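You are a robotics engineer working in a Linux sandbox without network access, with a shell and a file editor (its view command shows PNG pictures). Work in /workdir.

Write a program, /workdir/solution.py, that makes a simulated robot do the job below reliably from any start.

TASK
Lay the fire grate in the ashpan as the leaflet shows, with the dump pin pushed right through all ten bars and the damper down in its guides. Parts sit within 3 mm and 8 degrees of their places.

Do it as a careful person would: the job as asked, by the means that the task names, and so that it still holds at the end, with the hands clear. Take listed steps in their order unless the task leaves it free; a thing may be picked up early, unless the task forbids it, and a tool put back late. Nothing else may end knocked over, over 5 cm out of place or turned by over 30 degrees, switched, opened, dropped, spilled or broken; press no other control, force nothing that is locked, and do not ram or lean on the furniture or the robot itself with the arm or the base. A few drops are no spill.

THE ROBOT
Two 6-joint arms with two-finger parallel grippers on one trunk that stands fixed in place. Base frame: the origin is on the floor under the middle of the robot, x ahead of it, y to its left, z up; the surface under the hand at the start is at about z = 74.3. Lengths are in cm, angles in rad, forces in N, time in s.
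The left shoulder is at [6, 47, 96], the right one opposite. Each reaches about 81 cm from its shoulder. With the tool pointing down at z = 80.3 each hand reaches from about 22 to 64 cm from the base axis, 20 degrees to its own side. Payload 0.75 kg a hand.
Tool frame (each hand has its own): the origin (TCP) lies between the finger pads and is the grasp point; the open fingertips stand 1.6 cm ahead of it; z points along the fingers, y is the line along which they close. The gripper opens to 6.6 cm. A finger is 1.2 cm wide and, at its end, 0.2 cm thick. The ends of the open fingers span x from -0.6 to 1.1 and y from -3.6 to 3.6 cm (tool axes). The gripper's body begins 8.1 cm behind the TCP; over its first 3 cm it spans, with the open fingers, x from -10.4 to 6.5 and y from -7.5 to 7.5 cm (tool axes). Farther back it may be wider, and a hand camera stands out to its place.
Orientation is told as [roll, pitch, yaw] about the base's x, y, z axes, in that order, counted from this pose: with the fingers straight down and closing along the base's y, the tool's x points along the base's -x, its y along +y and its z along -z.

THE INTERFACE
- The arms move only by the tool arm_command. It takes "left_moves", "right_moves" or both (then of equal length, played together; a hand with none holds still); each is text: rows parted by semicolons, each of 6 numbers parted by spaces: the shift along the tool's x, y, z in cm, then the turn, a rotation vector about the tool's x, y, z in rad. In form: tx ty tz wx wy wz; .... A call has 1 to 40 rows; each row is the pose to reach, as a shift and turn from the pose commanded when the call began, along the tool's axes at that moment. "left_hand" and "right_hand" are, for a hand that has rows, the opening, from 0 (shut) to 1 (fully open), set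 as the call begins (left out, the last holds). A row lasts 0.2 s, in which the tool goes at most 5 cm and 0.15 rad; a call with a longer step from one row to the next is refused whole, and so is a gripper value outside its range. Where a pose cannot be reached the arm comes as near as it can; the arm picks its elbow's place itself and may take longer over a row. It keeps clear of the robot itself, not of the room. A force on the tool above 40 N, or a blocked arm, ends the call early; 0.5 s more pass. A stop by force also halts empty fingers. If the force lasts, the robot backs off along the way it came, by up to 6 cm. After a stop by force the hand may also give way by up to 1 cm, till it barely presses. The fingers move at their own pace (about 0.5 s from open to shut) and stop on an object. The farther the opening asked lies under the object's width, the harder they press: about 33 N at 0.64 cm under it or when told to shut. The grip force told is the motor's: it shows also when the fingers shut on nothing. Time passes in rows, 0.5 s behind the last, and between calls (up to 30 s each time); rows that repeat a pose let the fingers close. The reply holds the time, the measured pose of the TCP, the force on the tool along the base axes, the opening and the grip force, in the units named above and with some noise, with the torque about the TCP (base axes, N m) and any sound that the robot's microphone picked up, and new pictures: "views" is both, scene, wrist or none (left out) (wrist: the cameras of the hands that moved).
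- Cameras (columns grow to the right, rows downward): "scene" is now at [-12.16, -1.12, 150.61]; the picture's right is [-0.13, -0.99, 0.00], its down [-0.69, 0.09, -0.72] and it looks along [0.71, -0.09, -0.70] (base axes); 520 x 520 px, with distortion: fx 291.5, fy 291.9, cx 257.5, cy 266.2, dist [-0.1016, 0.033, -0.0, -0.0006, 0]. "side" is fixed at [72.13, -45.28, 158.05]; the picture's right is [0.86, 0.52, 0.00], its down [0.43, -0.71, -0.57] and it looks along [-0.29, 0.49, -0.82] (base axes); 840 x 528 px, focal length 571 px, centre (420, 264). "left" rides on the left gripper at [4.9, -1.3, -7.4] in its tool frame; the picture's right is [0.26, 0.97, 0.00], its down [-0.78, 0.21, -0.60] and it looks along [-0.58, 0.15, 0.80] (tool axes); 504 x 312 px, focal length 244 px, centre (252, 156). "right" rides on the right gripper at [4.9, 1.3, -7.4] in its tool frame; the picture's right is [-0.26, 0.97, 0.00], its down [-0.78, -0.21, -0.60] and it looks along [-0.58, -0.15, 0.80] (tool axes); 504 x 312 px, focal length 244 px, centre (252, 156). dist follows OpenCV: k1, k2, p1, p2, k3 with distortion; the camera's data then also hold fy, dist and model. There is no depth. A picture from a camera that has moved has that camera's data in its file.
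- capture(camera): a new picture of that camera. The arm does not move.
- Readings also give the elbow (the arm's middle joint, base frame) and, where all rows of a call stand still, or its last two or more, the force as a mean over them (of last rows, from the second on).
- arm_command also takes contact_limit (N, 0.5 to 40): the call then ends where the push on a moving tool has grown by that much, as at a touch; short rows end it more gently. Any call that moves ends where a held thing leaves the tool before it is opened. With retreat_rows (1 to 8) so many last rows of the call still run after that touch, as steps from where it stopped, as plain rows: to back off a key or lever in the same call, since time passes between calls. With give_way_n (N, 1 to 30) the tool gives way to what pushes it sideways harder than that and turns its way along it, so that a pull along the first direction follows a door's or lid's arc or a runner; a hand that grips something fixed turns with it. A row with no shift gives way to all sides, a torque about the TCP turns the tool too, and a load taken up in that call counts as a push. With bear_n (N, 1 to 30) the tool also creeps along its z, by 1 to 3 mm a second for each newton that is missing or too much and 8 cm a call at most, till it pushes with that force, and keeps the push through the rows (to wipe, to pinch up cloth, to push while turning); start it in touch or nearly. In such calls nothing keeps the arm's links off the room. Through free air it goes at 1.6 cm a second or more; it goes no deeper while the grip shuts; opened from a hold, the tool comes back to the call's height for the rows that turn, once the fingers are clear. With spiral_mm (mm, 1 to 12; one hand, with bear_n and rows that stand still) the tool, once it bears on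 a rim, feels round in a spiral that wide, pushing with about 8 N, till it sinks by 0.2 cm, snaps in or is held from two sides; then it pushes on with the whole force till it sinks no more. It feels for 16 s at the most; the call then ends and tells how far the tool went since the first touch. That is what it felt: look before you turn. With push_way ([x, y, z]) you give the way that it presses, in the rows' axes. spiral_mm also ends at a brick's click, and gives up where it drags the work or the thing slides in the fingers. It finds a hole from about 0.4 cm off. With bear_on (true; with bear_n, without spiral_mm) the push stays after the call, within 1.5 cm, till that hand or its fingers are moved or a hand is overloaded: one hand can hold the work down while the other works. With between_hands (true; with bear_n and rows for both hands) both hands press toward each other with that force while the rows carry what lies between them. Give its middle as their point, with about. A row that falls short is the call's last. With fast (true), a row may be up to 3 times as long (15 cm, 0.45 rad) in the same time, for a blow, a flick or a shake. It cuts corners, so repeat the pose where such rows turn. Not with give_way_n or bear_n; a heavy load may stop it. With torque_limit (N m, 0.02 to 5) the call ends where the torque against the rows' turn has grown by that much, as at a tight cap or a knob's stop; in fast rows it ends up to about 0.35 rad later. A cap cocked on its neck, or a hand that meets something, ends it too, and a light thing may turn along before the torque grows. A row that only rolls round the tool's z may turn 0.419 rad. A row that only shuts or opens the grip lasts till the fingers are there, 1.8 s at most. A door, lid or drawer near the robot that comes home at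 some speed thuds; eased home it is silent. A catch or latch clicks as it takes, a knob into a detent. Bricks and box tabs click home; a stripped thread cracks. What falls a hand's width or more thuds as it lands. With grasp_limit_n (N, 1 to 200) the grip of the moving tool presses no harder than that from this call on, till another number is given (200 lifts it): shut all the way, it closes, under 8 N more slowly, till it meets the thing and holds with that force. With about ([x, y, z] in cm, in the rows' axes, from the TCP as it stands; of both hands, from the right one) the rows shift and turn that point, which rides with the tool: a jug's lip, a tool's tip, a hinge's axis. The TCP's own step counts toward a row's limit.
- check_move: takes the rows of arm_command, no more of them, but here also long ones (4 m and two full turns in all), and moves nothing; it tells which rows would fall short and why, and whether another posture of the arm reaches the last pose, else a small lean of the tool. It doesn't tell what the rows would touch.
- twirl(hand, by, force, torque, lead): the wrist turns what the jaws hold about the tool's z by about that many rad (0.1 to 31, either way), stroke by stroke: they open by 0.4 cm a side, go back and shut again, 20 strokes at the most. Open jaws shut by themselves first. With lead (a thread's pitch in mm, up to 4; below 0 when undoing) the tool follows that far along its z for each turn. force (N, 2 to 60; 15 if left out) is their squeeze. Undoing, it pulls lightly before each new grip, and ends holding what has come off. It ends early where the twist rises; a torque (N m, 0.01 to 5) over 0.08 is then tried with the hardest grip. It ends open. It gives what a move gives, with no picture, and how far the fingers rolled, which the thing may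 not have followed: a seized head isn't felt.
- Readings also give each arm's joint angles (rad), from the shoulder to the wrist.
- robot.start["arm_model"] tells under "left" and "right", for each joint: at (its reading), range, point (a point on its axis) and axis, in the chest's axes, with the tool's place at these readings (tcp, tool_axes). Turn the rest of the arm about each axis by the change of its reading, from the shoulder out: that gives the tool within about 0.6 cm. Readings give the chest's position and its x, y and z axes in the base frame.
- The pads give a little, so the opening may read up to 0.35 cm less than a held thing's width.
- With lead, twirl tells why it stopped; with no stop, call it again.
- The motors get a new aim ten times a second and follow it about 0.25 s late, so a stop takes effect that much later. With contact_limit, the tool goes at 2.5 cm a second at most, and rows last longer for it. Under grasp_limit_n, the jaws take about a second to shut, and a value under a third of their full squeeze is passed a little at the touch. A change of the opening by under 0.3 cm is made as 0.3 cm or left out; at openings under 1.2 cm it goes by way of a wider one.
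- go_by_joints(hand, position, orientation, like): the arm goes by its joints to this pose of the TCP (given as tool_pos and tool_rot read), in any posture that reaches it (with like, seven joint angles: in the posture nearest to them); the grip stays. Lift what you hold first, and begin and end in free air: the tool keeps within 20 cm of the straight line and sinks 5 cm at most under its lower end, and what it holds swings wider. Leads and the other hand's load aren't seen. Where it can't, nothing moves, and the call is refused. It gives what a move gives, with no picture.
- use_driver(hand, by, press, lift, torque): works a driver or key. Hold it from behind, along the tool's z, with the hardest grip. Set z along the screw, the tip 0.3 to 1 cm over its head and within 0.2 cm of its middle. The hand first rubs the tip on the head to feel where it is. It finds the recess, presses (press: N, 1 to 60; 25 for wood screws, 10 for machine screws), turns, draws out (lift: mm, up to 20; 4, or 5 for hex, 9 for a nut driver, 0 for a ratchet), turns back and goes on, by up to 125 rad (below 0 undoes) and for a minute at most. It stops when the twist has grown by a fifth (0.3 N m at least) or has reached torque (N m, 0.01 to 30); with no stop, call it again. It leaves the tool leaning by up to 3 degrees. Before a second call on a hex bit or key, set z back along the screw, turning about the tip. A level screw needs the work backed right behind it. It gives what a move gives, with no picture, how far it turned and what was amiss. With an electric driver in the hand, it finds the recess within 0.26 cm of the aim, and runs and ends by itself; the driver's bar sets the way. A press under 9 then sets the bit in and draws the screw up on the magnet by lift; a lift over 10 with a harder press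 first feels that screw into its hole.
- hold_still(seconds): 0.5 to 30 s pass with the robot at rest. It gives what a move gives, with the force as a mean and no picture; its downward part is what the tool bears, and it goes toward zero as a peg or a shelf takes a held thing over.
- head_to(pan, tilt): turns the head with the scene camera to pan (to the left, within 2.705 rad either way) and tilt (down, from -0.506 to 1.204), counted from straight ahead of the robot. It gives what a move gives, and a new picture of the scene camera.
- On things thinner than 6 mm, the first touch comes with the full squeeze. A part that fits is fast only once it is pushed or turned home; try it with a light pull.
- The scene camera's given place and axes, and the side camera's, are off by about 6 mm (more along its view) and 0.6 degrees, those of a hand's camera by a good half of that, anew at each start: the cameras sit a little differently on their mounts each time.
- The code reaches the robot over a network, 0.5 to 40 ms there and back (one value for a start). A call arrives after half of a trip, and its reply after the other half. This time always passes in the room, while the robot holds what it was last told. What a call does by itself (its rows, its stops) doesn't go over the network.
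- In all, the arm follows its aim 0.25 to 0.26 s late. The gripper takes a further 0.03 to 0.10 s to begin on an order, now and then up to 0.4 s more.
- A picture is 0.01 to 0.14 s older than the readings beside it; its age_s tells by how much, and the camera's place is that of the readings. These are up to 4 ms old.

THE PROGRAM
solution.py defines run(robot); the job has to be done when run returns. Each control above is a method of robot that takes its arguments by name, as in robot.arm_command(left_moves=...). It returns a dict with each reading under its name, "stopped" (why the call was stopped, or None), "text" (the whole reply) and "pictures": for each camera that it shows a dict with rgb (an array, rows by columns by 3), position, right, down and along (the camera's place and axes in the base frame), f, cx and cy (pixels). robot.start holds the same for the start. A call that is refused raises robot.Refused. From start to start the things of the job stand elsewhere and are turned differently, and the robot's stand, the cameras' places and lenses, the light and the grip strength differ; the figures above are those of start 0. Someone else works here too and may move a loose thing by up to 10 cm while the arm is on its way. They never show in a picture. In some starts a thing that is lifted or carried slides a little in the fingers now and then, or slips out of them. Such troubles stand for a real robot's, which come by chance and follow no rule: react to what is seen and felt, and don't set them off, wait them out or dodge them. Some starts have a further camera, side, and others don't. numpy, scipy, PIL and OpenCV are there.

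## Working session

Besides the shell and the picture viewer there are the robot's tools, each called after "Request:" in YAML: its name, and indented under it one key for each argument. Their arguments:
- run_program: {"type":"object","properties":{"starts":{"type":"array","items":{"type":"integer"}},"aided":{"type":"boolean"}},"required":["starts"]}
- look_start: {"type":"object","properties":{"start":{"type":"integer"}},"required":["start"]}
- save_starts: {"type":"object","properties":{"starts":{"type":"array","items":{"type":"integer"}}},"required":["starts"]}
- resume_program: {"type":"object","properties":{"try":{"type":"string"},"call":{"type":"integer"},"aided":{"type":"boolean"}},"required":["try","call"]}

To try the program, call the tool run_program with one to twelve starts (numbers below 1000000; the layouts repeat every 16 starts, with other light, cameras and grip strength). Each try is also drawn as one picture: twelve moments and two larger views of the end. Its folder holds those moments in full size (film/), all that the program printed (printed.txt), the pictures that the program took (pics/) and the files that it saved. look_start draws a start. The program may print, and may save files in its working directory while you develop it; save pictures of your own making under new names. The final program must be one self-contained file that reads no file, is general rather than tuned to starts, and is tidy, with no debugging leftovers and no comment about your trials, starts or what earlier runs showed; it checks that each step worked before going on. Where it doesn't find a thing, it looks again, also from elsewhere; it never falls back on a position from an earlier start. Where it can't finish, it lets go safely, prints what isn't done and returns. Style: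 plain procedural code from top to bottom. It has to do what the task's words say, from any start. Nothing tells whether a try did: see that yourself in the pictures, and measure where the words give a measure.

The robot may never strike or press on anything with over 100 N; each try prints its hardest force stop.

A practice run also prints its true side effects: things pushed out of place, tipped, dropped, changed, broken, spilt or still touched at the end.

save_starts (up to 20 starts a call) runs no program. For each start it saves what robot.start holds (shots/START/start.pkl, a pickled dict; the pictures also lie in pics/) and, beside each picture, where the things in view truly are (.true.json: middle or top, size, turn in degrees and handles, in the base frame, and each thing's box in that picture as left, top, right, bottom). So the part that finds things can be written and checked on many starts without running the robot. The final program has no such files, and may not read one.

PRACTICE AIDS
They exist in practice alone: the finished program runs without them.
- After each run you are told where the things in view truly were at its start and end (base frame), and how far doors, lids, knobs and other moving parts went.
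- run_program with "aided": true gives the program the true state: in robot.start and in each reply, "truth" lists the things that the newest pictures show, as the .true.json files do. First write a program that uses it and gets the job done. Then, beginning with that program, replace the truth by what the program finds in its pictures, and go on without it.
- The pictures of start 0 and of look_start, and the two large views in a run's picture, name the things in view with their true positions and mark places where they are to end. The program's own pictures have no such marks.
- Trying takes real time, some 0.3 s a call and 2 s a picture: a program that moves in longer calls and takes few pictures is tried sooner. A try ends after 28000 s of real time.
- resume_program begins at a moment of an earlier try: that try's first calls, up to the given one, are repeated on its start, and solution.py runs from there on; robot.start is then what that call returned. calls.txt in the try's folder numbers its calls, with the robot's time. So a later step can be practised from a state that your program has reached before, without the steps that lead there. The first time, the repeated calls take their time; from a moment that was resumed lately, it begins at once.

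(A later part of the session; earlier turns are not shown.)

```bash
cd /workdir && cat src/g_grips.py
```

```text
# ---------------------------------------------------------------- grips and plans


def grips_across(closing, heading, points, leans, width, spare, cost, short=0.0):
    """Grips that close along one axis of a part, the fingertips at one of the points.

    The fingers come along heading, turned about the closing axis by one of the leans (degrees).
    Each point is its place and what that adds to the cost. Spare is the opening beyond the width,
    and short how far from the point the tips may come to rest on what the part lies on.
    """
    grips = []
    for (point, extra), lean, way in product(points, np.radians(leans), BOTH):
        along = turn(closing * lean) @ heading
        axes = np.c_[np.cross(closing * way, along), closing * way, along]
        grips.append(Record(tool=pose(point, axes) @ pose(-TIP), width=width, opening=width + spare,
                            cost=cost + extra + 0.6 * lean ** 2, short=short, failed=[]))
    return grips


def spots(axis, offsets, rest):
    return [(axis * offset + rest, 0.12 * offset ** 2) for offset in offsets]


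LEANS = (-52, -45, -38, -30, -20, -10, 0, 10, 20, 30, 38, 45, 52)


def bar_grips():
    offsets = (-4.8, -4, -3, -2, -1, 0, 1, 2, 3, 4, 4.8)
    grips = grips_across(Y, -Z, spots(X, offsets, 0.25 * Z), LEANS, 0.8, 1.5, 0)
    grips += grips_across(Y, Z, spots(X, (-4, -2.5, 0, 2.5, 4), -0.1 * Z), LEANS[::2], 0.75, 1.5, 2)
    for side in BOTH:
        for depth, leans in ((0.4, (-10, 0, 10)), (0.2, (-38, -24, 24, 38))):
            grips += grips_across(Z, side * Y, spots(X, offsets[1::2], depth * side * Y), leans,
                                  2.4, 1.0, 2.8 - 2 * depth, 0.4)
    return grips


def bearer_grips():
    teeth = np.array([-2, -1, 0, 1, 2]) * NOTCH_PITCH
    grips = grips_across(X, -Z, spots(Y, teeth, -0.5 * Z), LEANS, 0.6, 1.6, 0)
    grips += grips_across(X, Z, spots(Y, teeth[::2], -0.6 * Z), LEANS[::2], 0.6, 1.6, 2)
    for height, leans in ((0.9, LEANS[3:-3]), (1.05, LEANS[:3] + LEANS[-3:])):
        grips += grips_across(Y, -Z, spots(Y, teeth, height * Z), leans, 2 * NOTCH_PITCH + 0.7, 0.65, 2)
    for side in BOTH:
        for depth, leans in ((0.35, (-10, 0, 10)), (0.15, (-38, -24, 24, 38))):
            grips += grips_across(Z, side * X, spots(Y, teeth, depth * side * X), leans,
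                                  3.8, 1.0, 2.8 - 2 * depth, 0.4)
    return grips


def pin_grips():
    grips = []
    for roll in np.arange(24) * np.pi / 12:
        closing, heading = turn(Y * roll) @ X, turn(Y * roll) @ -Z
        grips += grips_across(closing, heading, [(0.45 * heading - 10 * Y, 0)],
                              (10, 20, 30, 40), 1.6, 1.4, 0, 0.15)
        grips += grips_across(closing, heading, [(0.3 * heading - 3.5 * Y, 0)],
                              (-40, -20, 0, 20), 0.48, 1.5, 2, 0.15)
    return grips


def damper_grips():
    grips = grips_across(X, -Z, spots(Y, (-3, -1.8, 1.8, 3), 1.1 * Z), LEANS, 0.3, 1.7, 0.5)
    grips += grips_across(X, Z, spots(Y, (-2, 2), -1.0 * Z), LEANS[::2], 0.3, 1.7, 2)
    for roll in np.arange(24) * np.pi / 12:
        closing, heading = turn(X * roll) @ Y, turn(X * roll) @ -Z
        grips += grips_across(closing, heading, [(0.6 * Z - 1.4 * X + 0.7 * heading, 0)],
                              (0, -15, -30, -45, -58), 1.4, 1.5, 0)
        grips += grips_across(closing, X, [(0.6 * Z - 0.9 * X, 0)], (0,), 1.4, 1.5, 1)[:1]
    for side in BOTH:
        offsets = (-4, -2, 0, 2, 4)
        grips += grips_across(Z, side * X, spots(Y, offsets, 0.55 * side * X), LEANS[::2], 4.4, 1.2, 2)
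        for tilt in (-0.14, 0.14):
            closing, heading = turn(Y * tilt) @ Z, turn(Y * tilt) @ X * side
            grips += grips_across(closing, heading, spots(Y, offsets, 0.55 * heading), (-10, 0, 10),
                                  4.4, 0.9, 4.5, 0.5)
    return grips


def possible(kind, grips):
    """The grips in which the open hand is clear of the part itself."""
    return [grip for grip in grips if gap(
        finger_bodies(grip.tool, grip.opening) + [(HANDS[side], grip.tool) for side in BOTH],
        [(SHAPES[kind], np.eye(4))], 0.1) >= 0.1]


GRIPS = {kind: possible(kind, grips) for kind, grips in dict(
    bar=bar_grips(), bearer=bearer_grips(), pin=pin_grips(), damper=damper_grips()).items()}

# The seats in the pan's frame, and where each kind of part hovers before it goes in.
SEATS = dict(bearer=[pose((x, 0, 4.07)) for x in (4, -4)],
             bar=[pose((0, side * (k + 0.5) * NOTCH_PITCH, 5.77)) for side in BOTH for k in range(5)],
             pin=[pose((0, 0.2, 5.78))], damper=[pose((-6.97, 0, 2.7))])
HOVER = dict(bearer=5.0 * Z, bar=3.0 * Z, pin=-21.5 * Y, damper=4.6 * Z - 0.8 * X)
STANDOFF = 3.0  # how far back from a grip the fingers wait and look
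RELEASE_SPARE = 0.55
HAND_OVER_COST = 4


def backed(tool, distance):
    return tool @ pose(-Z * distance)


def releases(kind):
    """The poses, in a seat's frame, in which a part may be let go, each with its cost."""
    if kind == "pin":
        return [(turned(Y * roll), 0) for roll in np.arange(24) * np.pi / 12]
    if kind == "damper":
        return [(pose(Z * 0.1), 0)]
    heights = (0.15,) if kind == "bearer" else (0.25, 0.55)
    rolls = (0,) if kind == "bearer" else (0, -0.13, 0.13)
    return [(pose(Z * height, turn(X * roll) @ turn(Z * yaw)), height + 15 * abs(roll))
            for height, roll, yaw in product(heights, rolls, (0, np.pi))]


def crowding(arm, tools, opening, around):
    """A cost for the lack of room round the hand at these poses: inf where it would touch."""
    fingers = gap([body for tool in tools for body in finger_bodies(tool, opening)], around, 0.35)
    if fingers < 0.04:
        return np.inf
    hand = gap([(HANDS[arm.side], tool) for tool in tools], around, 1.5)
    return np.inf if hand < 0.4 else 5 * (0.35 - fingers) + 1.5 * (1.5 - hand)


def reach_cost(arm, tools):
    """The strain at the worst of the poses; inf if the wrist would have to flip between them."""
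    joints = np.array([joints_for(arm, tool) for tool in tools])
    if np.abs(np.diff(joints, axis=0)).max() > 1.5:
        return np.inf
    return max(strain(arm, tool) for tool in tools)


def pick_choices(job, thing):
    """The hands and grips that reach the part, with their costs. A held part has just its own."""
    if thing.on in job.arms:
        grip = Record(**{**vars(thing.on.grip), "tool": inverse(in_hand(thing))})
        return [Record(arm=thing.on, grip=grip, cost=0, roll=thing.on.joints[5], crowding=0)]
    choices, place = [], place_of(job, thing)
    for arm, grip in product(job.arms, GRIPS[thing.kind]):
        tool = place @ grip.tool
        if tool[2, 2] < -0.45:
            cost = reach_cost(arm, [tool, backed(tool, STANDOFF), raised(tool, 4)]) + grip.cost
            roll = joints_for(arm, tool)[5]
            cost += 0.15 * abs(roll) + 2 * grip.failed.count(thing.name)
            choices.append(Record(arm=arm, grip=grip, cost=cost, roll=roll, crowding=None))
    return [choice for choice in choices if choice.cost < np.inf]


def pick_crowding(job, thing, pick):
    """The cost of the lack of room for a pick. Where there is little, the hand opens less."""
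    if pick.crowding is None:
        grip, tool = pick.grip, place_of(job, thing) @ pick.grip.tool
        tools = [backed(tool, back) for back in (grip.short, 1, 2, STANDOFF)]
        pick.crowding, pick.opening = min(
            (crowding(pick.arm, tools, opening, obstacles(job, thing)) + extra, opening)
            for opening, extra in ((grip.opening, 0), (min(grip.opening, grip.width + 0.8), 1)))
    return pick.crowding


def best_pick(job, thing):
    """The most upright of the easy ways to take the part, whatever is to follow, or None."""
    picks = pick_choices(job, thing)
    for pick in picks:
        pick.cost += 6 * (1 + (place_of(job, thing) @ pick.grip.tool)[2, 2])
    return cheapest(picks, lambda pick: pick_crowding(job, thing, pick))


def way_in(job, kind, seat, release, grip):
    """The tool's poses from the hover to where it lets go."""
    frame = place_of(job, job.pan) @ seat
    hover = pose(HOVER[kind], release[:3, :3])
    return [frame @ nudged(hover, between(hover, release) * share) @ grip.tool for share in (0, 0.5, 1)]


def put_choices(job, kind, seat, arm, grip):
    """The releases that the arm can reach with this grip, with their costs."""
    choices = []
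    for release, cost in releases(kind):
        if (release @ grip.tool)[2, 2] < -0.5:
            tools = way_in(job, kind, seat, release, grip)
            cost += reach_cost(arm, tools + [backed(tools[-1], STANDOFF)]) + 0.3 * (1 + tools[-1][2, 2])
            choices.append(Record(arm=arm, grip=grip, release=release, cost=cost,
                                  roll=joints_for(arm, tools[-1])[5]))
    return [choice for choice in choices if choice.cost < np.inf]


def put_crowding(job, thing, seat, put):
    tools = way_in(job, thing.kind, seat, put.release, put.grip)
    return crowding(put.arm, tools + [backed(tools[-1], 1)], put.grip.width + RELEASE_SPARE,
                    obstacles(job, thing))


def meeting_cost(job, thing, plan):
    """Choose the pose in the air at which the part passes from one hand to the other."""
    giver, taker, given, taken = plan.pick.arm, plan.put.arm, plan.pick.grip, plan.put.grip
    coming = [body for back in (0, 1.5, STANDOFF, 2 * STANDOFF)
              for body in hand_bodies(taker, backed(taken.tool, back), taken.opening)]
    apart = gap(hand_bodies(giver, given.tool, given.opening), coming, 2)
    if apart < 0.8:
        return np.inf
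    up = -unit(given.tool[:3, 2] + taken.tool[:3, 2])
    left = unit(given.tool[:3, 2] - taken.tool[:3, 2]) * giver.side
    best = np.inf
    for yaw, pitch, roll in product((0, -0.5, 0.5), (-0.25, -0.6, 0.15), (0, -0.25, 0.25)):
        axes = turn(Z * yaw) @ turn(Y * pitch) @ turn(X * roll) @ np.array([np.cross(left, up), left, up])
        lowest = (thing.shape.dots @ axes[2]).min()
        place = pose((-4, -0.7 * job.board[1, 3], max(12, 9.5 - lowest)), axes)
        cost = 0.3 * (abs(yaw) + abs(roll)) + sum(
            reach_cost(arm, [backed(place @ grip.tool, back) for back in (0, 2 * STANDOFF)])
            + 4 * max(0, (place @ grip.tool)[2, 2] + 0.5) for arm, grip in ((giver, given), (taker, taken)))
        if cost < best:
            best, plan.meeting = cost, place
    return best + 1.5 * (2 - apart)


def cheapest(choices, extra_cost, most=40):
    """The choice whose cost and extra cost are least together. The extra is slow to reckon."""
    best, feasible = None, 0
    for choice in sorted(choices, key=lambda c: c.cost):
        if choice.cost >= (best.cost if best else np.inf) or feasible >= most:
            break
        choice.cost += extra_cost(choice)
        feasible += choice.cost < np.inf
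        if choice.cost < (best.cost if best else np.inf):
            best = choice
    return best


def put_options(job, thing, seat, arms):
    """The best way into the seat for each hand and grip that has one."""
    puts = [cheapest(put_choices(job, thing.kind, seat, arm, grip),
                     lambda put: put_crowding(job, thing, seat, put))
            for arm, grip in product(arms, GRIPS[thing.kind])]
    return [put for put in puts if put]


def plan_for(job, thing, seat):
    """The best way to bring the part to the seat, by one hand or from hand to hand, or None."""
    def crowded(plan):
        cost = pick_crowding(job, thing, plan.pick)
        return cost + put_crowding(job, thing, seat, plan.put) if cost < np.inf else cost

    picks = pick_choices(job, thing)
    direct = cheapest([Record(pick=pick, put=put, cost=pick.cost + put.cost + 0.3 * abs(pick.roll - put.roll))
                       for pick in picks
                       for put in put_choices(job, thing.kind, seat, pick.arm, pick.grip)], crowded)
    if direct and direct.cost < HAND_OVER_COST + 3:
        return direct
    picks = [pick for pick in picks if pick_crowding(job, thing, pick) < np.inf]
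    puts = put_options(job, thing, seat, [arm for arm in job.arms
                                          if any(pick.arm is not arm for pick in picks)])
    pairs = [Record(pick=pick, put=put,
                    cost=pick.cost + pick.crowding + put.cost + put.grip.cost + HAND_OVER_COST)
             for pick in picks for put in puts if put.arm is not pick.arm
             and -0.65 < pick.grip.tool[:3, 2] @ put.grip.tool[:3, 2] < 0.55]
    handed = cheapest(pairs, lambda plan: meeting_cost(job, thing, plan))
    return min(filter(None, (direct, handed)), key=lambda plan: plan.cost, default=None)


def slides_of(job, thing):
    """For each clear way along the ground, the distance after which the part is best to take."""
    place, around, slides = place_of(job, thing), obstacles(job, thing), []
    length = unit(place[:3, thing.shape.half.argmax()] * (1, 1, 0))
    for way in (length, -length, np.cross(Z, length), np.cross(length, Z)):
        best = Record(cost=np.inf)
        for distance in np.arange(1.5, 15.1, 1.5):
            moved = pose(way * distance) @ place
            if gap([(thing.shape, raised(moved, 0.4))], around, 0) < -0.15 or moved[0, 3] < -17:
                break
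            set_place(job, thing, moved, None, ON_THE_BOARD)
            pick = best_pick(job, thing)
            if pick and pick.cost + 0.1 * distance < best.cost:
                best = Record(way=way, distance=distance, cost=pick.cost + 0.1 * distance)
        slides += [best] * bool(best.cost < np.inf)
    set_place(job, thing, place, None, spread(0.08, 0.015))
    return slides


def push_for(job, thing):
    """How shut fingers can best push a part that no grip reaches to where one does, or None."""
    def crowded(push):
        along = [pose(push.shift * share) @ push.tool for share in np.linspace(0, 1, 9)]
        return (crowding(push.arm, [backed(push.tool, back) for back in (0, 1.5, STANDOFF)], 0, obstacles(job))
                + crowding(push.arm, along, 0, obstacles(job, thing)))

    dots, pushes = apply(place_of(job, thing), thing.shape.dots), []
    middle = place_of(job, thing)[:3, 3]
    leans = (-0.45, -0.25, 0, 0.25, 0.45)
    for slide, arm, quarter, pitch, roll in product(slides_of(job, thing), job.arms, range(4), leans, leans):
        tip = middle + slide.way * (((dots - middle) @ slide.way).min() - 1.3)
        tip[2] = dots[:, 2].min() + 0.5
        axes = turn(Z * (np.arctan2(slide.way[1], slide.way[0]) + quarter * np.pi / 2))
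        tool = pose(tip, axes @ turn((roll, pitch, 0)) @ FINGERS_DOWN) @ pose(-TIP)
        shift = slide.way * (slide.distance + 1)
        cost = reach_cost(arm, [backed(tool, STANDOFF), tool, pose(shift) @ tool]) + pitch ** 2 + roll ** 2
        pushes.append(Record(arm=arm, tool=tool, shift=shift, cost=cost + slide.cost))
    return cheapest(pushes, crowded)
```

```bash
cd /workdir && cat src/z_run.py
```

```text
# ---------------------------------------------------------------- the job


def survey(job, arm, distance):
    """Look at the hand's half of the board from several sides. That shows the arm's errors, and
    which parts aren't in their holders."""
    side = arm.side
    views = [look_at(job, arm, target, wish, distance + more, UNKNOWN_ROOM, 3.0) for target, wish, more in (
        ((-5, -14 * side, 1), (0.6, 0, -0.8), 6), ((-11, -10 * side, 1), (-0.1, 0.6 * side, -0.8), 0),
        ((0, -4 * side, 3), (0.2, 0.7 * side, -0.7), 0), ((7, -16 * side, 1), (0.7, 0, -0.7), 1),
        ((-3, -20 * side, 1), (0.4, 0.4 * side, -0.8), -1))]
    views = [view for view in views if view]
    if len(views) < 3 or not any(calibrate_mount(job, arm, views) > 0.85 for _ in range(3)):
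        return False
    now, doubt = arm.joints, job.covariance.copy()
    for last_round in (False, False, True):
        job.covariance, counts = doubt.copy(), 0
        for view in views:
            arm.joints = view.joints
            fade_rest(job, arm, np.ones(6))
            absorb(job, [view])
            counts += np.array([(t.shown, t.shown * t.share) for t in job.things])
        for thing, (shown, met) in zip(job.things, counts):
            thing.credit = 0
            if last_round and thing.pose[1, 3] * side < 3 and shown > 40 and met < 0.62 * shown:
                thing.lost = True
    arm.joints = now
    _say(arm.name, " ".join(f"{t.name.split()[1]}:{met / max(shown, 1):.2f}/{shown:.0f}" for t, (shown, met) in zip(job.things, counts)))
    return sum(view.taken for view in views) >= 3


def set_up(job):
    """Find the board, and survey it with both hands' cameras."""
    for pan, tilt in ((0, 0.9), (0.25, 0.75), (-0.25, 1.05)):
        board = find_board(job.robot.head_to(pan=pan, tilt=tilt)["pictures"]["scene"])
        if board is not None:
            break
    else:
        return False
    place_kit(job, board)
    for arm in job.arms:
        reset_command(job, arm)
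    for arm in job.arms:
        follow(job, arm, joint_path(arm, [arm.joints, parked(arm)]), FULL_OPENING)
    for arm in job.arms:
        free_arm(job, arm)
        if not (survey(job, arm, 24) or free_arm(job, arm) or survey(job, arm, 28)):
            return False
        park(job, arm)
    return True


def free_arm(job, arm):
    """Raise a hand clear that was stopped or still holds a part, and know its command again."""
    if arm.halted or load_of(job, arm) and tool_pose(arm)[2, 3] < 14:
        arm.halted = False
        glide(job, arm, raised(tool_pose(arm), 5))
        arm.halted = False
    if arm.adrift and (load_of(job, arm) is None and park(job, arm) or tool_pose(arm)[2, 3] > 13):
        reset_command(job, arm)


def seat_of(job, thing):
    """The number of the seat that the part lies in, or None."""
    if thing.lost or thing.on in job.arms:
        return None
    for number, seat in enumerate(SEATS[thing.kind]):
        here = inverse(place_of(job, job.pan) @ seat) @ place_of(job, thing)
        alike = dict(pin=here[1, 1], damper=min(here[1, 1], here[2, 2])).get(
            thing.kind, min(abs(here[1, 1]), here[2, 2]))
        if np.linalg.norm(here[:3, 3]) < 0.27 and alike > np.cos(0.125):
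            return number
    return None


def open_seats(job):
    """The seats that are still empty, in the leaflet's order, each with its kind of part."""
    taken = {(thing.kind, seat_of(job, thing)) for thing in job.things[1:]}
    return [(kind, seat) for kind, seats in SEATS.items() for number, seat in enumerate(seats)
            if (kind, number) not in taken]


def take_stock(job):
    """Free the arms, and search for the parts that slipped or are no longer where they were."""
    for arm in job.arms:
        load = load_of(job, arm)
        if load and not gripping(arm):
            set_place(job, load, place_of(job, load), None, ON_THE_BOARD)
            load.lost = True
        free_arm(job, arm)
    covered = any(thing.kind == "bar" and thing.on is job.pan for thing in job.things)
    for thing in job.things:
        if thing.on is job.pan and (job.pan.lost or covered and thing.kind == "bearer"):
            thing.credit = 0
        thing.lost |= bool(thing.credit < DISCREDITED)
    for thing in job.things:
        if thing.lost and not thing.missing:
            mark(job, "search", thing.name)
            found = search(job, thing)
            thing.missing = not found and thing.on not in job.arms
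            print("search", thing.name, found, between(np.eye(4), place_of(job, thing)), [(round(f.score), f.shown, round(float(f.gap), 2)) for f in sorted(job.fits, key=lambda f: -f.score)[:4]])
            if not found and thing.on in job.arms:
                set_down(job, thing)
            if found and thing is not job.pan and seat_of(job, thing) is not None:
                set_place(job, thing, place_of(job, thing), job.pan, spread(0.05, 0.01))


def choose_part(job, kind, seat):
    """The part to lay in this seat, and the plan for it. One that is held or lies on the pan
    goes first; then those on the seat's side of the board."""
    def in_the_way(thing):
        dots = apply(inverse(place_of(job, job.pan)) @ place_of(job, thing), thing.shape.dots)
        return thing.on in job.arms or (np.abs(dots[:, :2]) < (6.7, 9)).all(1).any()

    near = Y * 12 * np.sign(seat[1, 3] or job.board[1, 3])
    loose = [t for t in job.things if t.kind == kind and not t.lost and seat_of(job, t) is None]
    loose.sort(key=lambda t: (t.on not in job.arms, not in_the_way(t),
                              np.linalg.norm(place_of(job, t)[:3, 3] - near) + 4 * t.failures))
    best = None, None
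    for thing in loose:
        plan = plan_for(job, thing, seat)
        if plan and (best[1] is None or plan.cost < best[1].cost - 1):
            best = thing, plan
        if thing.on in job.arms or best[1] and (best[1].cost < 6 or in_the_way(best[0])):
            break
    return best


def lay(job, thing, seat, plan):
    """Carry out a plan, checking every step."""
    if thing.on not in job.arms:
        pick, begun = plan.pick, threaded(job, thing, seat)
        if other(job, pick.arm).opening < 6:
            park(job, other(job, pick.arm))
        if not (grasp(job, thing, pick.arm, pick.grip, pick.opening) and (begun or lift(job, thing))):
            return False
        mark(job, thing.name, "lifted")
        revised = plan_for(job, thing, seat)
        if revised and (revised.put.arm is pick.arm or plan.put.arm is not pick.arm):
            plan = revised
    if plan.put.arm is not thing.on and not hand_over(job, thing, plan):
        return False
    put_in = dict(pin=push_pin, damper=slide_damper).get(thing.kind, lower_in)
    return put_in(job, thing, seat, plan.put.release) and seat_of(job, thing) is not None


def rescue(job, kind):
    """With no plan for any part of a kind, pick one up to lay it down better, or push one to where
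    it can be picked up. Failing that, search for all of them again."""
    loose = [t for t in job.things if t.kind == kind and seat_of(job, t) is None]
    for thing in sorted((t for t in loose if not t.lost), key=lambda t: t.failures):
        thing.failures += 1
        pick = best_pick(job, thing)
        if pick:
            return grasp(job, thing, pick.arm, pick.grip, pick.opening) and lift(job, thing)
        push = push_for(job, thing)
        if push:
            return push_free(job, thing, push)
    for thing in loose:
        thing.lost, thing.missing = True, False
    return False


def assemble(job):
    """Fill the seats in order until a last look round shows them all filled, or too much fails."""
    failures, inspected = 0, False
    while failures < 20:
        take_stock(job)
        mark(job, "stock")
        if job.pan.lost:
            return
        if not open_seats(job):
            if inspected:
                return
            for y in (-6, 6):
                views_round(job, apply(place_of(job, job.pan), (-2, y, 5)), 24, 2)
            inspected = True
            continue
        kind, seat = open_seats(job)[0]
        thing, plan = choose_part(job, kind, seat)
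        held = next((t for t in job.things if t.on in job.arms), None)
        inspected = False
        if held and (held is not thing or held.failures % 3 == 2):
            held.failures += 1
            failures += 1 if set_down(job, held, seat if held.kind == kind else None) else 4
            print("set down", held.name)
        elif plan is None:
            print("no plan", kind)
            failures += 1 if rescue(job, kind) else 4
        else:
            ok = lay(job, thing, seat, plan)
            (_say if ok else print)(thing.name, ok, round(plan.cost, 1), plan.pick.arm.name[0] + plan.put.arm.name[0], between(seat, in_hand(thing))[:3].round(2) if thing.on is job.pan else "")
            if not ok:
                failures, thing.failures = failures + 1, thing.failures + 1


def wind_up(job):
    """Put down whatever is still held, take the hands away, and tell how the job stands."""
    for arm in job.arms:
        free_arm(job, arm)
        load = load_of(job, arm)
        if load and not set_down(job, load):
            drop = gap([(load.shape, place_of(job, load))], obstacles(job), 20)
            steer(job, load, raised(place_of(job, load), -drop))
            let_go(job, load, place_of(job, load), None)
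    for arm in job.arms:
        free_arm(job, arm)
        park(job, arm)
    missing = [kind for kind, _ in open_seats(job)]
    if missing:
        print("Not done, still to be put in:",
              ", ".join(f"{kind} x {missing.count(kind)}" for kind in SEATS if kind in missing))
    else:
        print("The grate is laid, the pin pushed through and the damper down.")


def run(robot):
    job = new_job(robot)
    if not set_up(job):
        print("Not done: the kit's board could not be made out, so nothing was laid.")
        return
    assemble(job)
    wind_up(job)
```

```bash
cd /workdir && cat src/h_skills.py
```

```text
# ---------------------------------------------------------------- handling

ON_THE_BOARD = spread((0.3, 0.3, 0.05), (0.01, 0.01, 0.03))
SLIPPED = spread((0.6, 0.03, 0.6), (0.08, 0.25, 0.03))


def spot(job, eyes, thing, doubt, shaded=False):
    """Look for a part near where it should be, once more with this much more doubt if need be.
    False, and the part counts as lost, if the pictures show that it isn't there. In the hand's
    shade less of its outline has to show."""
    views, errors, covariance = [snap(job, arm) for arm in eyes], job.errors.copy(), job.covariance
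    for more, needed in [(0, SEEN), (1, SEEN + 0.1)] + [(0, SEEN - 0.15)] * shaded:
        job.errors[:], job.covariance = errors, covariance.copy()
        loosen(job, thing, more * doubt)
        absorb(job, views)
        if thing.shown < 20 or thing.share >= needed:
            return True
    thing.lost = True
    return False


def gripping(arm):
    return max(arm.grip.width - 0.45, 0.08) < arm.opening < arm.grip.width + 0.3


def holding(job, eyes, thing):
    """Whether the part is still in its hand, and the arm free. Measures its place there anew."""
    return gripping(thing.on) and not thing.on.halted and spot(job, eyes, thing, SLIPPED)


def grasp(job, thing, arm, grip, opening):
    """Close the hand on a part that lies or is held out. If that fails, the hand backs off."""
    def goal(back):
        return backed(place_of(job, thing) @ grip.tool, back)

    def fail():
        set_opening(job, arm, opening)
        glide(job, arm, backed(tool_pose(arm), STANDOFF))
        grip.failed.append(thing.name)
        return False

    offered, around = thing.on in job.arms, obstacles(job, thing)
    rest = 0.1 * sum(gap(finger_bodies(goal(back), opening), around, 0) < 0
                     for back in np.arange(0.1, grip.short + 0.01, 0.1))
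    backs = [2 * STANDOFF] * offered + [STANDOFF, 1.4, rest]
    if not travel(job, arm, goal(backs[0]), opening):
        grip.failed.append(thing.name)
        return False
    for back in backs[1:]:
        if not spot(job, [arm], thing, SLIPPED if offered else ON_THE_BOARD, not offered):
            return fail()
        glide(job, arm, goal(back))
        settle(job, arm, goal(back) @ pose(TIP), pose(TIP),
               (0.12 + 0.1 * back, 0.12 + grip.short / 3, 0.12 + 0.2 * back + grip.short / 3,
                0.03, 0.05, 0.02))
    if arm.halted and np.linalg.norm(miss(arm, goal(rest))[:3]) > 0.4:
        return fail()
    arm.halted = False
    set_opening(job, arm, 0)
    arm.grip = grip
    if not gripping(arm):
        thing.lost = True
        return fail()
    pinched = pose(apply(grip.tool, TIP))
    ideal, found = inverse(grip.tool) @ pinched, inverse(tool_pose(arm)) @ place_of(job, thing) @ pinched
    held = nudged(ideal, between(ideal, found) * (1, 0, 1, 0, 1, 0)) @ inverse(pinched)
    set_place(job, thing, tool_pose(arm) @ held, arm, spread((0.12, 0.03, 0.12), (0.02, 0.04, 0.01)))
    return True


def lift(job, thing):
    arm, place = thing.on, place_of(job, thing)
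    height = next((height for height in (4, 6, 8)
                   if gap([(thing.shape, raised(place, height))], obstacles(job), 1.2) >= 1.2), 10)
    glide(job, arm, raised(tool_pose(arm), height), 0.6)
    loosen(job, thing, CARRIED)
    return holding(job, [arm], thing)


def carry(job, thing, goal):
    return travel(job, thing.on, goal @ inverse(in_hand(thing)))


def steer(job, thing, goal, tolerance=None, point=(0, 0, 0)):
    """Bring the held part straight to the goal, and a point of it within the tolerances, if any."""
    arm, held = thing.on, in_hand(thing)
    if glide(job, arm, goal @ inverse(held)) and tolerance is not None:
        settle(job, arm, goal @ pose(point), held @ pose(point), tolerance)


def let_go(job, thing, place, on):
    """Open the hand a little and back it off. The part is then expected at this place."""
    arm = thing.on
    set_opening(job, arm, max(arm.opening + 0.2 + RELEASE_SPARE, 1.3))
    set_place(job, thing, place, on, spread(0.12, 0.02))
    glide(job, arm, backed(tool_pose(arm), STANDOFF), 0.6)


def hand_over(job, thing, plan):
    giver, taker, grip = plan.pick.arm, plan.put.arm, plan.put.grip
    park(job, taker)
    if not (carry(job, thing, plan.meeting) and holding(job, [giver], thing)
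            and grasp(job, thing, taker, grip, grip.opening)):
        return False
    set_opening(job, giver, giver.grip.opening)
    glide(job, giver, backed(tool_pose(giver), 2 * STANDOFF), 0.6)
    loosen(job, thing, CARRIED)
    return holding(job, [giver, taker], thing)


def resting_axes(job, thing):
    """Ways to lay a held part down, each with its cost: on a face, or else much as it is held."""
    axes, along = place_of(job, thing)[:3, :3], thing.shape.half.argmax()
    length = axes[:, along]
    as_held = turn(-Z * np.arctan2(length[1], length[0])) @ axes
    level = turn(Y * np.arcsin(length[2])) @ as_held
    faces = [turn(X * quarter * np.pi / 2) @ np.roll(np.eye(3), -along, 0) for quarter in range(4)]
    return [(turn(Z * eighth * np.pi / 4) @ lean, cost + 0.5 * np.abs(lean[2]) @ thing.shape.half)
            for lean, cost in [*((face, 0) for face in faces), (level, 1.5), (as_held, 4)]
            for eighth in range(8)]


def regrip_cost(place, puts, around):
    """What it costs to take a part from this place with a grip that can put it in."""
    picks = [Record(put=put, tool=place @ put.grip.tool, cost=put.cost + put.grip.cost) for put in puts]
    for pick in picks:
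        pick.cost += strain(pick.put.arm, pick.tool) if pick.tool[2, 2] < -0.6 else np.inf
    best = cheapest(picks, lambda pick: crowding(pick.put.arm, [pick.tool], pick.put.grip.opening, around), 3)
    return min(best.cost if best else np.inf, HAND_OVER_COST + 3)


def set_down(job, thing, seat=None):
    """Lay a held part on a free patch of the board, if possible so that one hand can then take it
    to the seat. There it has to be found anew."""
    def awkward(choice):
        room = gap([(thing.shape, raised(choice.place, 0.7))], around, 0.9)
        if room < 0.2:
            return np.inf
        tools = [backed(choice.place @ tool, back) for back in (0, STANDOFF)]
        cost = 4 * (0.9 - room) + crowding(arm, tools, arm.opening + 1, around)
        return cost + regrip_cost(choice.place, puts, around) if cost < np.inf else cost

    arm, tool, around = thing.on, inverse(in_hand(thing)), obstacles(job)
    puts = [] if seat is None else put_options(job, thing, seat, job.arms)
    choices = []
    for (axes, cost), x, y, up in product(resting_axes(job, thing), (-12.5, -10, 0, 9.5),
                                          range(-20, 21, 5), (0.2, 0.6)):
        place = pose((x, y, up - (thing.shape.dots @ axes[2]).min()), axes)
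        if (place @ tool)[2, 2] < -0.45 and (np.abs(apply(place, thing.shape.dots)[:, :2]) < (15, 26)).all():
            cost += reach_cost(arm, [place @ tool, raised(place @ tool, 5)]) + 3 * up
            choices.append(Record(place=place, cost=cost + 0.1 * np.linalg.norm(place[:2, 3])))
    best = cheapest(choices, awkward, 150)
    if best is None or not carry(job, thing, raised(best.place, 4)):
        return False
    steer(job, thing, best.place)
    let_go(job, thing, place_of(job, thing), None)
    thing.lost = True
    return True


def push_free(job, thing, push):
    """Push a part along the ground with the shut fingers. It then has to be found anew."""
    arm, tool = push.arm, push.tool
    if not travel(job, arm, backed(tool, 2 * STANDOFF), FULL_OPENING):
        return False
    for back in (STANDOFF, 1, 0):
        absorb(job, [snap(job, arm)])
        glide(job, arm, backed(tool, back), opening=0.1)
        settle(job, arm, backed(tool, back) @ pose(TIP), pose(TIP), (0.2, 0.2, 0.15 + 0.2 * back, 1, 1, 1))
    for share in (1 / 3, 2 / 3, 1):
        glide(job, arm, pose(push.shift * share) @ tool, 0.4)
    set_place(job, thing, pose(push.shift - unit(push.shift)) @ place_of(job, thing), None, ON_THE_BOARD)
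    thing.lost = True
    return glide(job, arm, backed(pose(-0.5 * unit(push.shift)) @ tool_pose(arm), 2 * STANDOFF))


def post_watcher(job, arm, target, wish, tools):
    """Bring the free hand's camera to watch the other at work. Gives the cameras to use."""
    watcher = other(job, arm)
    around = obstacles(job) + [body for tool in [*tools, tool_pose(arm)]
                               for body in laden_bodies(job, arm, joints_for(arm, tool))]
    for distance in (27, 32, 38):
        post = vantage(job, watcher, apply(place_of(job, job.pan), target), wish, distance, around, 3.5)
        if post is not None:
            there = np.abs(miss(watcher, post)).max() < 0.5 and watcher.opening > 6
            if there or travel(job, watcher, post, FULL_OPENING):
                return [watcher, arm]
    park(job, watcher)
    return [arm]


def line_up(job, eyes, thing, goal, tolerance, point=(0, 0, 0)):
    """Look and steer in turn until a point of the held part stands at the goal. False if it slipped."""
    for _ in range(3):
        if not holding(job, eyes, thing) or job.pan.credit < DISCREDITED:
            return False
        lack = between(place_of(job, thing) @ pose(point), goal() @ pose(point))
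        if np.all(np.abs(lack) < 1.5 * np.array(tolerance)):
            break
        steer(job, thing, goal(), tolerance, point)
    return True


# Where a part hovers over its seat, where it is aimed, within what tolerances, and how far from
# the front the other hand watches.
STATIONS = dict(bearer=(5.0 * Z, 3.3 * Z, (0.07, 0.15, 0.2, 0.025, 0.04, 0.01), 0.55),
                bar=(3.2 * Z, 1.9 * Z, (0.15, 0.1, 0.2, 0.04, 0.025, 0.02), 0.1))


def lower_in(job, thing, seat, release):
    """Set a held bearer or bar down into its notches."""
    def goal(shift):
        return place_of(job, job.pan) @ seat @ pose(shift, release[:3, :3])

    def height():
        return between(goal(release[:3, 3]), place_of(job, thing))[2]

    arm, (hover, aim, tolerance, ahead) = thing.on, STATIONS[thing.kind]
    tools = [goal(shift) @ inverse(in_hand(thing)) for shift in (hover + 3 * Z, 0 * Z)]
    if not carry(job, thing, goal(hover)):
        return False
    eyes = post_watcher(job, arm, (seat[0, 3], 0, 5.5), (ahead, -0.8 * arm.side, -0.6), tools)
    for _ in range(3):
        if not line_up(job, eyes, thing, lambda: goal(aim), tolerance):
            return False
        trail = arm.trail
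        steer(job, thing, goal(release[:3, 3]))
        for limit in (1.5, 1.0, 0.6):
            if 0.15 < height() < limit:
                steer(job, thing, goal(release[:3, 3]))
        if not holding(job, eyes, thing):
            return False
        if height() < 0.5:
            seated = place_of(job, job.pan) @ seat @ turned(Z * turn_of(release[:3, :3])[2])
            let_go(job, thing, seated, job.pan)
            return spot(job, eyes, thing, spread(0.5, 0.1))
        arm.trail = trail
        glide(job, arm, raised(tool_pose(arm), hover[2] - height() - release[2, 3]))
        loosen(job, thing, CARRIED)
    return False


def slide_damper(job, thing, seat, release):
    """Slide the held damper down its guides. It goes in tipped: the low corner feels its way down
    the pan's wall, which leads it behind the lip, and across to its guide, which centres the rest."""
    def corner(side):
        return np.array([0, 6 * side, -2.2])

    def goal(ahead, outward, height, tip):
        frame = pose(corner(side) + (ahead, outward * side, height), turn((-tip * side, -0.03, 0)))
        return place_of(job, job.pan) @ seat @ frame @ pose(-corner(side))

    def heights():
        here = inverse(place_of(job, job.pan) @ seat) @ place_of(job, thing)
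        return apply(here, [corner(side), corner(-side)])[:, 2] + 2.2

    def feel(*stops):
        for stop in stops:
            steer(job, thing, goal(*stop))
            arm.trail = trail
        loosen(job, thing, spread(0.08, 0.025))
        return holding(job, eyes, thing)

    arm, side = thing.on, thing.on.side
    tools = [goal(-1, 0, height, 0) @ inverse(in_hand(thing)) for height in (8, 0)]
    if not carry(job, thing, goal(-1, -0.3, 4.7, 0.1)):
        return False
    eyes = post_watcher(job, arm, (seat[0, 3], 0, 5.5), (0.35, -0.8 * arm.side, -0.6), tools)
    for _ in range(4):
        if not line_up(job, eyes, thing, lambda: goal(-0.35, -0.3, 4.4, 0.1),
                       (0.15, 0.12, 0.2, 0.02, 0.03, 0.008), corner(side)):
            return False
        trail = arm.trail
        if not feel((0.22, -0.3, 4.3, 0.1), (0.2, -0.3, 2.7, 0.1)):
            return False
        if heights()[0] < 3.2 and not feel((0.15, 0.3, 2.7, 0.1), (0.12, 0.25, 2.3, 0.02)):
            return False
        if heights().max() < 3.1 and not feel((0.03, 0, 1.2, 0), (0, 0, 0, 0)):
            return False
        if heights().max() < 0.9:
            let_go(job, thing, place_of(job, job.pan) @ seat, job.pan)
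            return spot(job, eyes, thing, spread(0.5, 0.1))
        glide(job, arm, raised(tool_pose(arm), 4.7 - heights().min()))
        arm.trail, side = trail, -side
        loosen(job, thing, CARRIED)
    return False


PIN_POINT = 10.9 * Y
PIN_ENTRY = -9.0 * Y  # the first hole, from the pin's seat


def threaded(job, thing, seat):
    """Whether the pin's point has entered the hole in the pan's wall."""
    here = inverse(place_of(job, job.pan) @ seat) @ place_of(job, thing)
    hole = apply(inverse(here), PIN_ENTRY)
    return thing.kind == "pin" and here[1, 1] > 0.9 and np.hypot(*hole[::2]) < 0.6 and hole[1] < 10.9


def push_pin(job, thing, seat, release):
    """Push the held pin through the pan's walls and the bars until its knob meets the wall.
    Where it catches, it is drawn back a little and tried with its point led another way."""
    def goal(short, wiggle=0 * Y):
        return (place_of(job, job.pan) @ seat @ pose(PIN_ENTRY, turn(wiggle))
                @ pose(-PIN_ENTRY - Y * short, release[:3, :3]))

    def lack():
        return between(place_of(job, thing), goal(0))[:3] @ goal(0)[:3, 1]

    def watched():
        if not threaded(job, thing, seat):
            return holding(job, eyes, thing)
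        absorb(job, [snap(job, eye) for eye in eyes])
        return gripping(arm) and not arm.halted

    arm, begun = thing.on, threaded(job, thing, seat)
    if begun:
        axes = goal(0)[:3, :3].T @ place_of(job, thing)[:3, :3]
        release = release @ turned(Y * np.arctan2(axes[0, 2], axes[2, 2]))
    elif not carry(job, thing, goal(22)):
        return False
    eyes = post_watcher(job, arm, (0, -11, 6), (0.8, -0.3, -0.4),
                        [goal(short) @ inverse(in_hand(thing)) for short in (22, 10, 0)])
    for short in () if begun else (21.3, 20.6, 20.6):
        if not holding(job, eyes, thing) or job.pan.credit < DISCREDITED:
            return False
        steer(job, thing, goal(short), (0.08, 0.2, 0.08, 0.012, 1, 0.012), PIN_POINT)
    stalls, wiggle, home = 0, 0 * Y, False
    while not home and watched():
        before, trail = lack(), arm.trail
        stride = 1.5 if before > 18 else 2.2
        short = max(before - stride, 0.9) if before > 1.8 else -0.3 - 0.1 * thing.failures
        steer(job, thing, goal(short, wiggle))
        home = short < 0 and lack() < 0.6
        if home:
            relax(job, arm, trail)
        elif lack() > (before + short) / 2:
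            stalls, arm.trail = stalls + 1, trail
            wiggle = 0.02 * (X * np.cos(2.4 * stalls) + Z * np.sin(2.4 * stalls))
            steer(job, thing, goal(lack() + 0.8, wiggle) if stalls < 8 else goal(22))
            loosen(job, thing, CARRIED)
            loosen(job, job.pan, PUSHED / 4)
            if stalls == 8:
                return False
    if not threaded(job, thing, seat):
        return False
    let_go(job, thing, goal(0) if home else place_of(job, thing), job.pan)
    if home:
        set_place(job, thing, goal(0), job.pan, spread((0.04, 0.4, 0.04), 0.003))
    look_at(job, arm, apply(place_of(job, thing), -PIN_POINT), (0.6, 0, -0.8), 17)
    return spot(job, eyes, thing, spread((0.1, 1, 0.3), 0.05))
```

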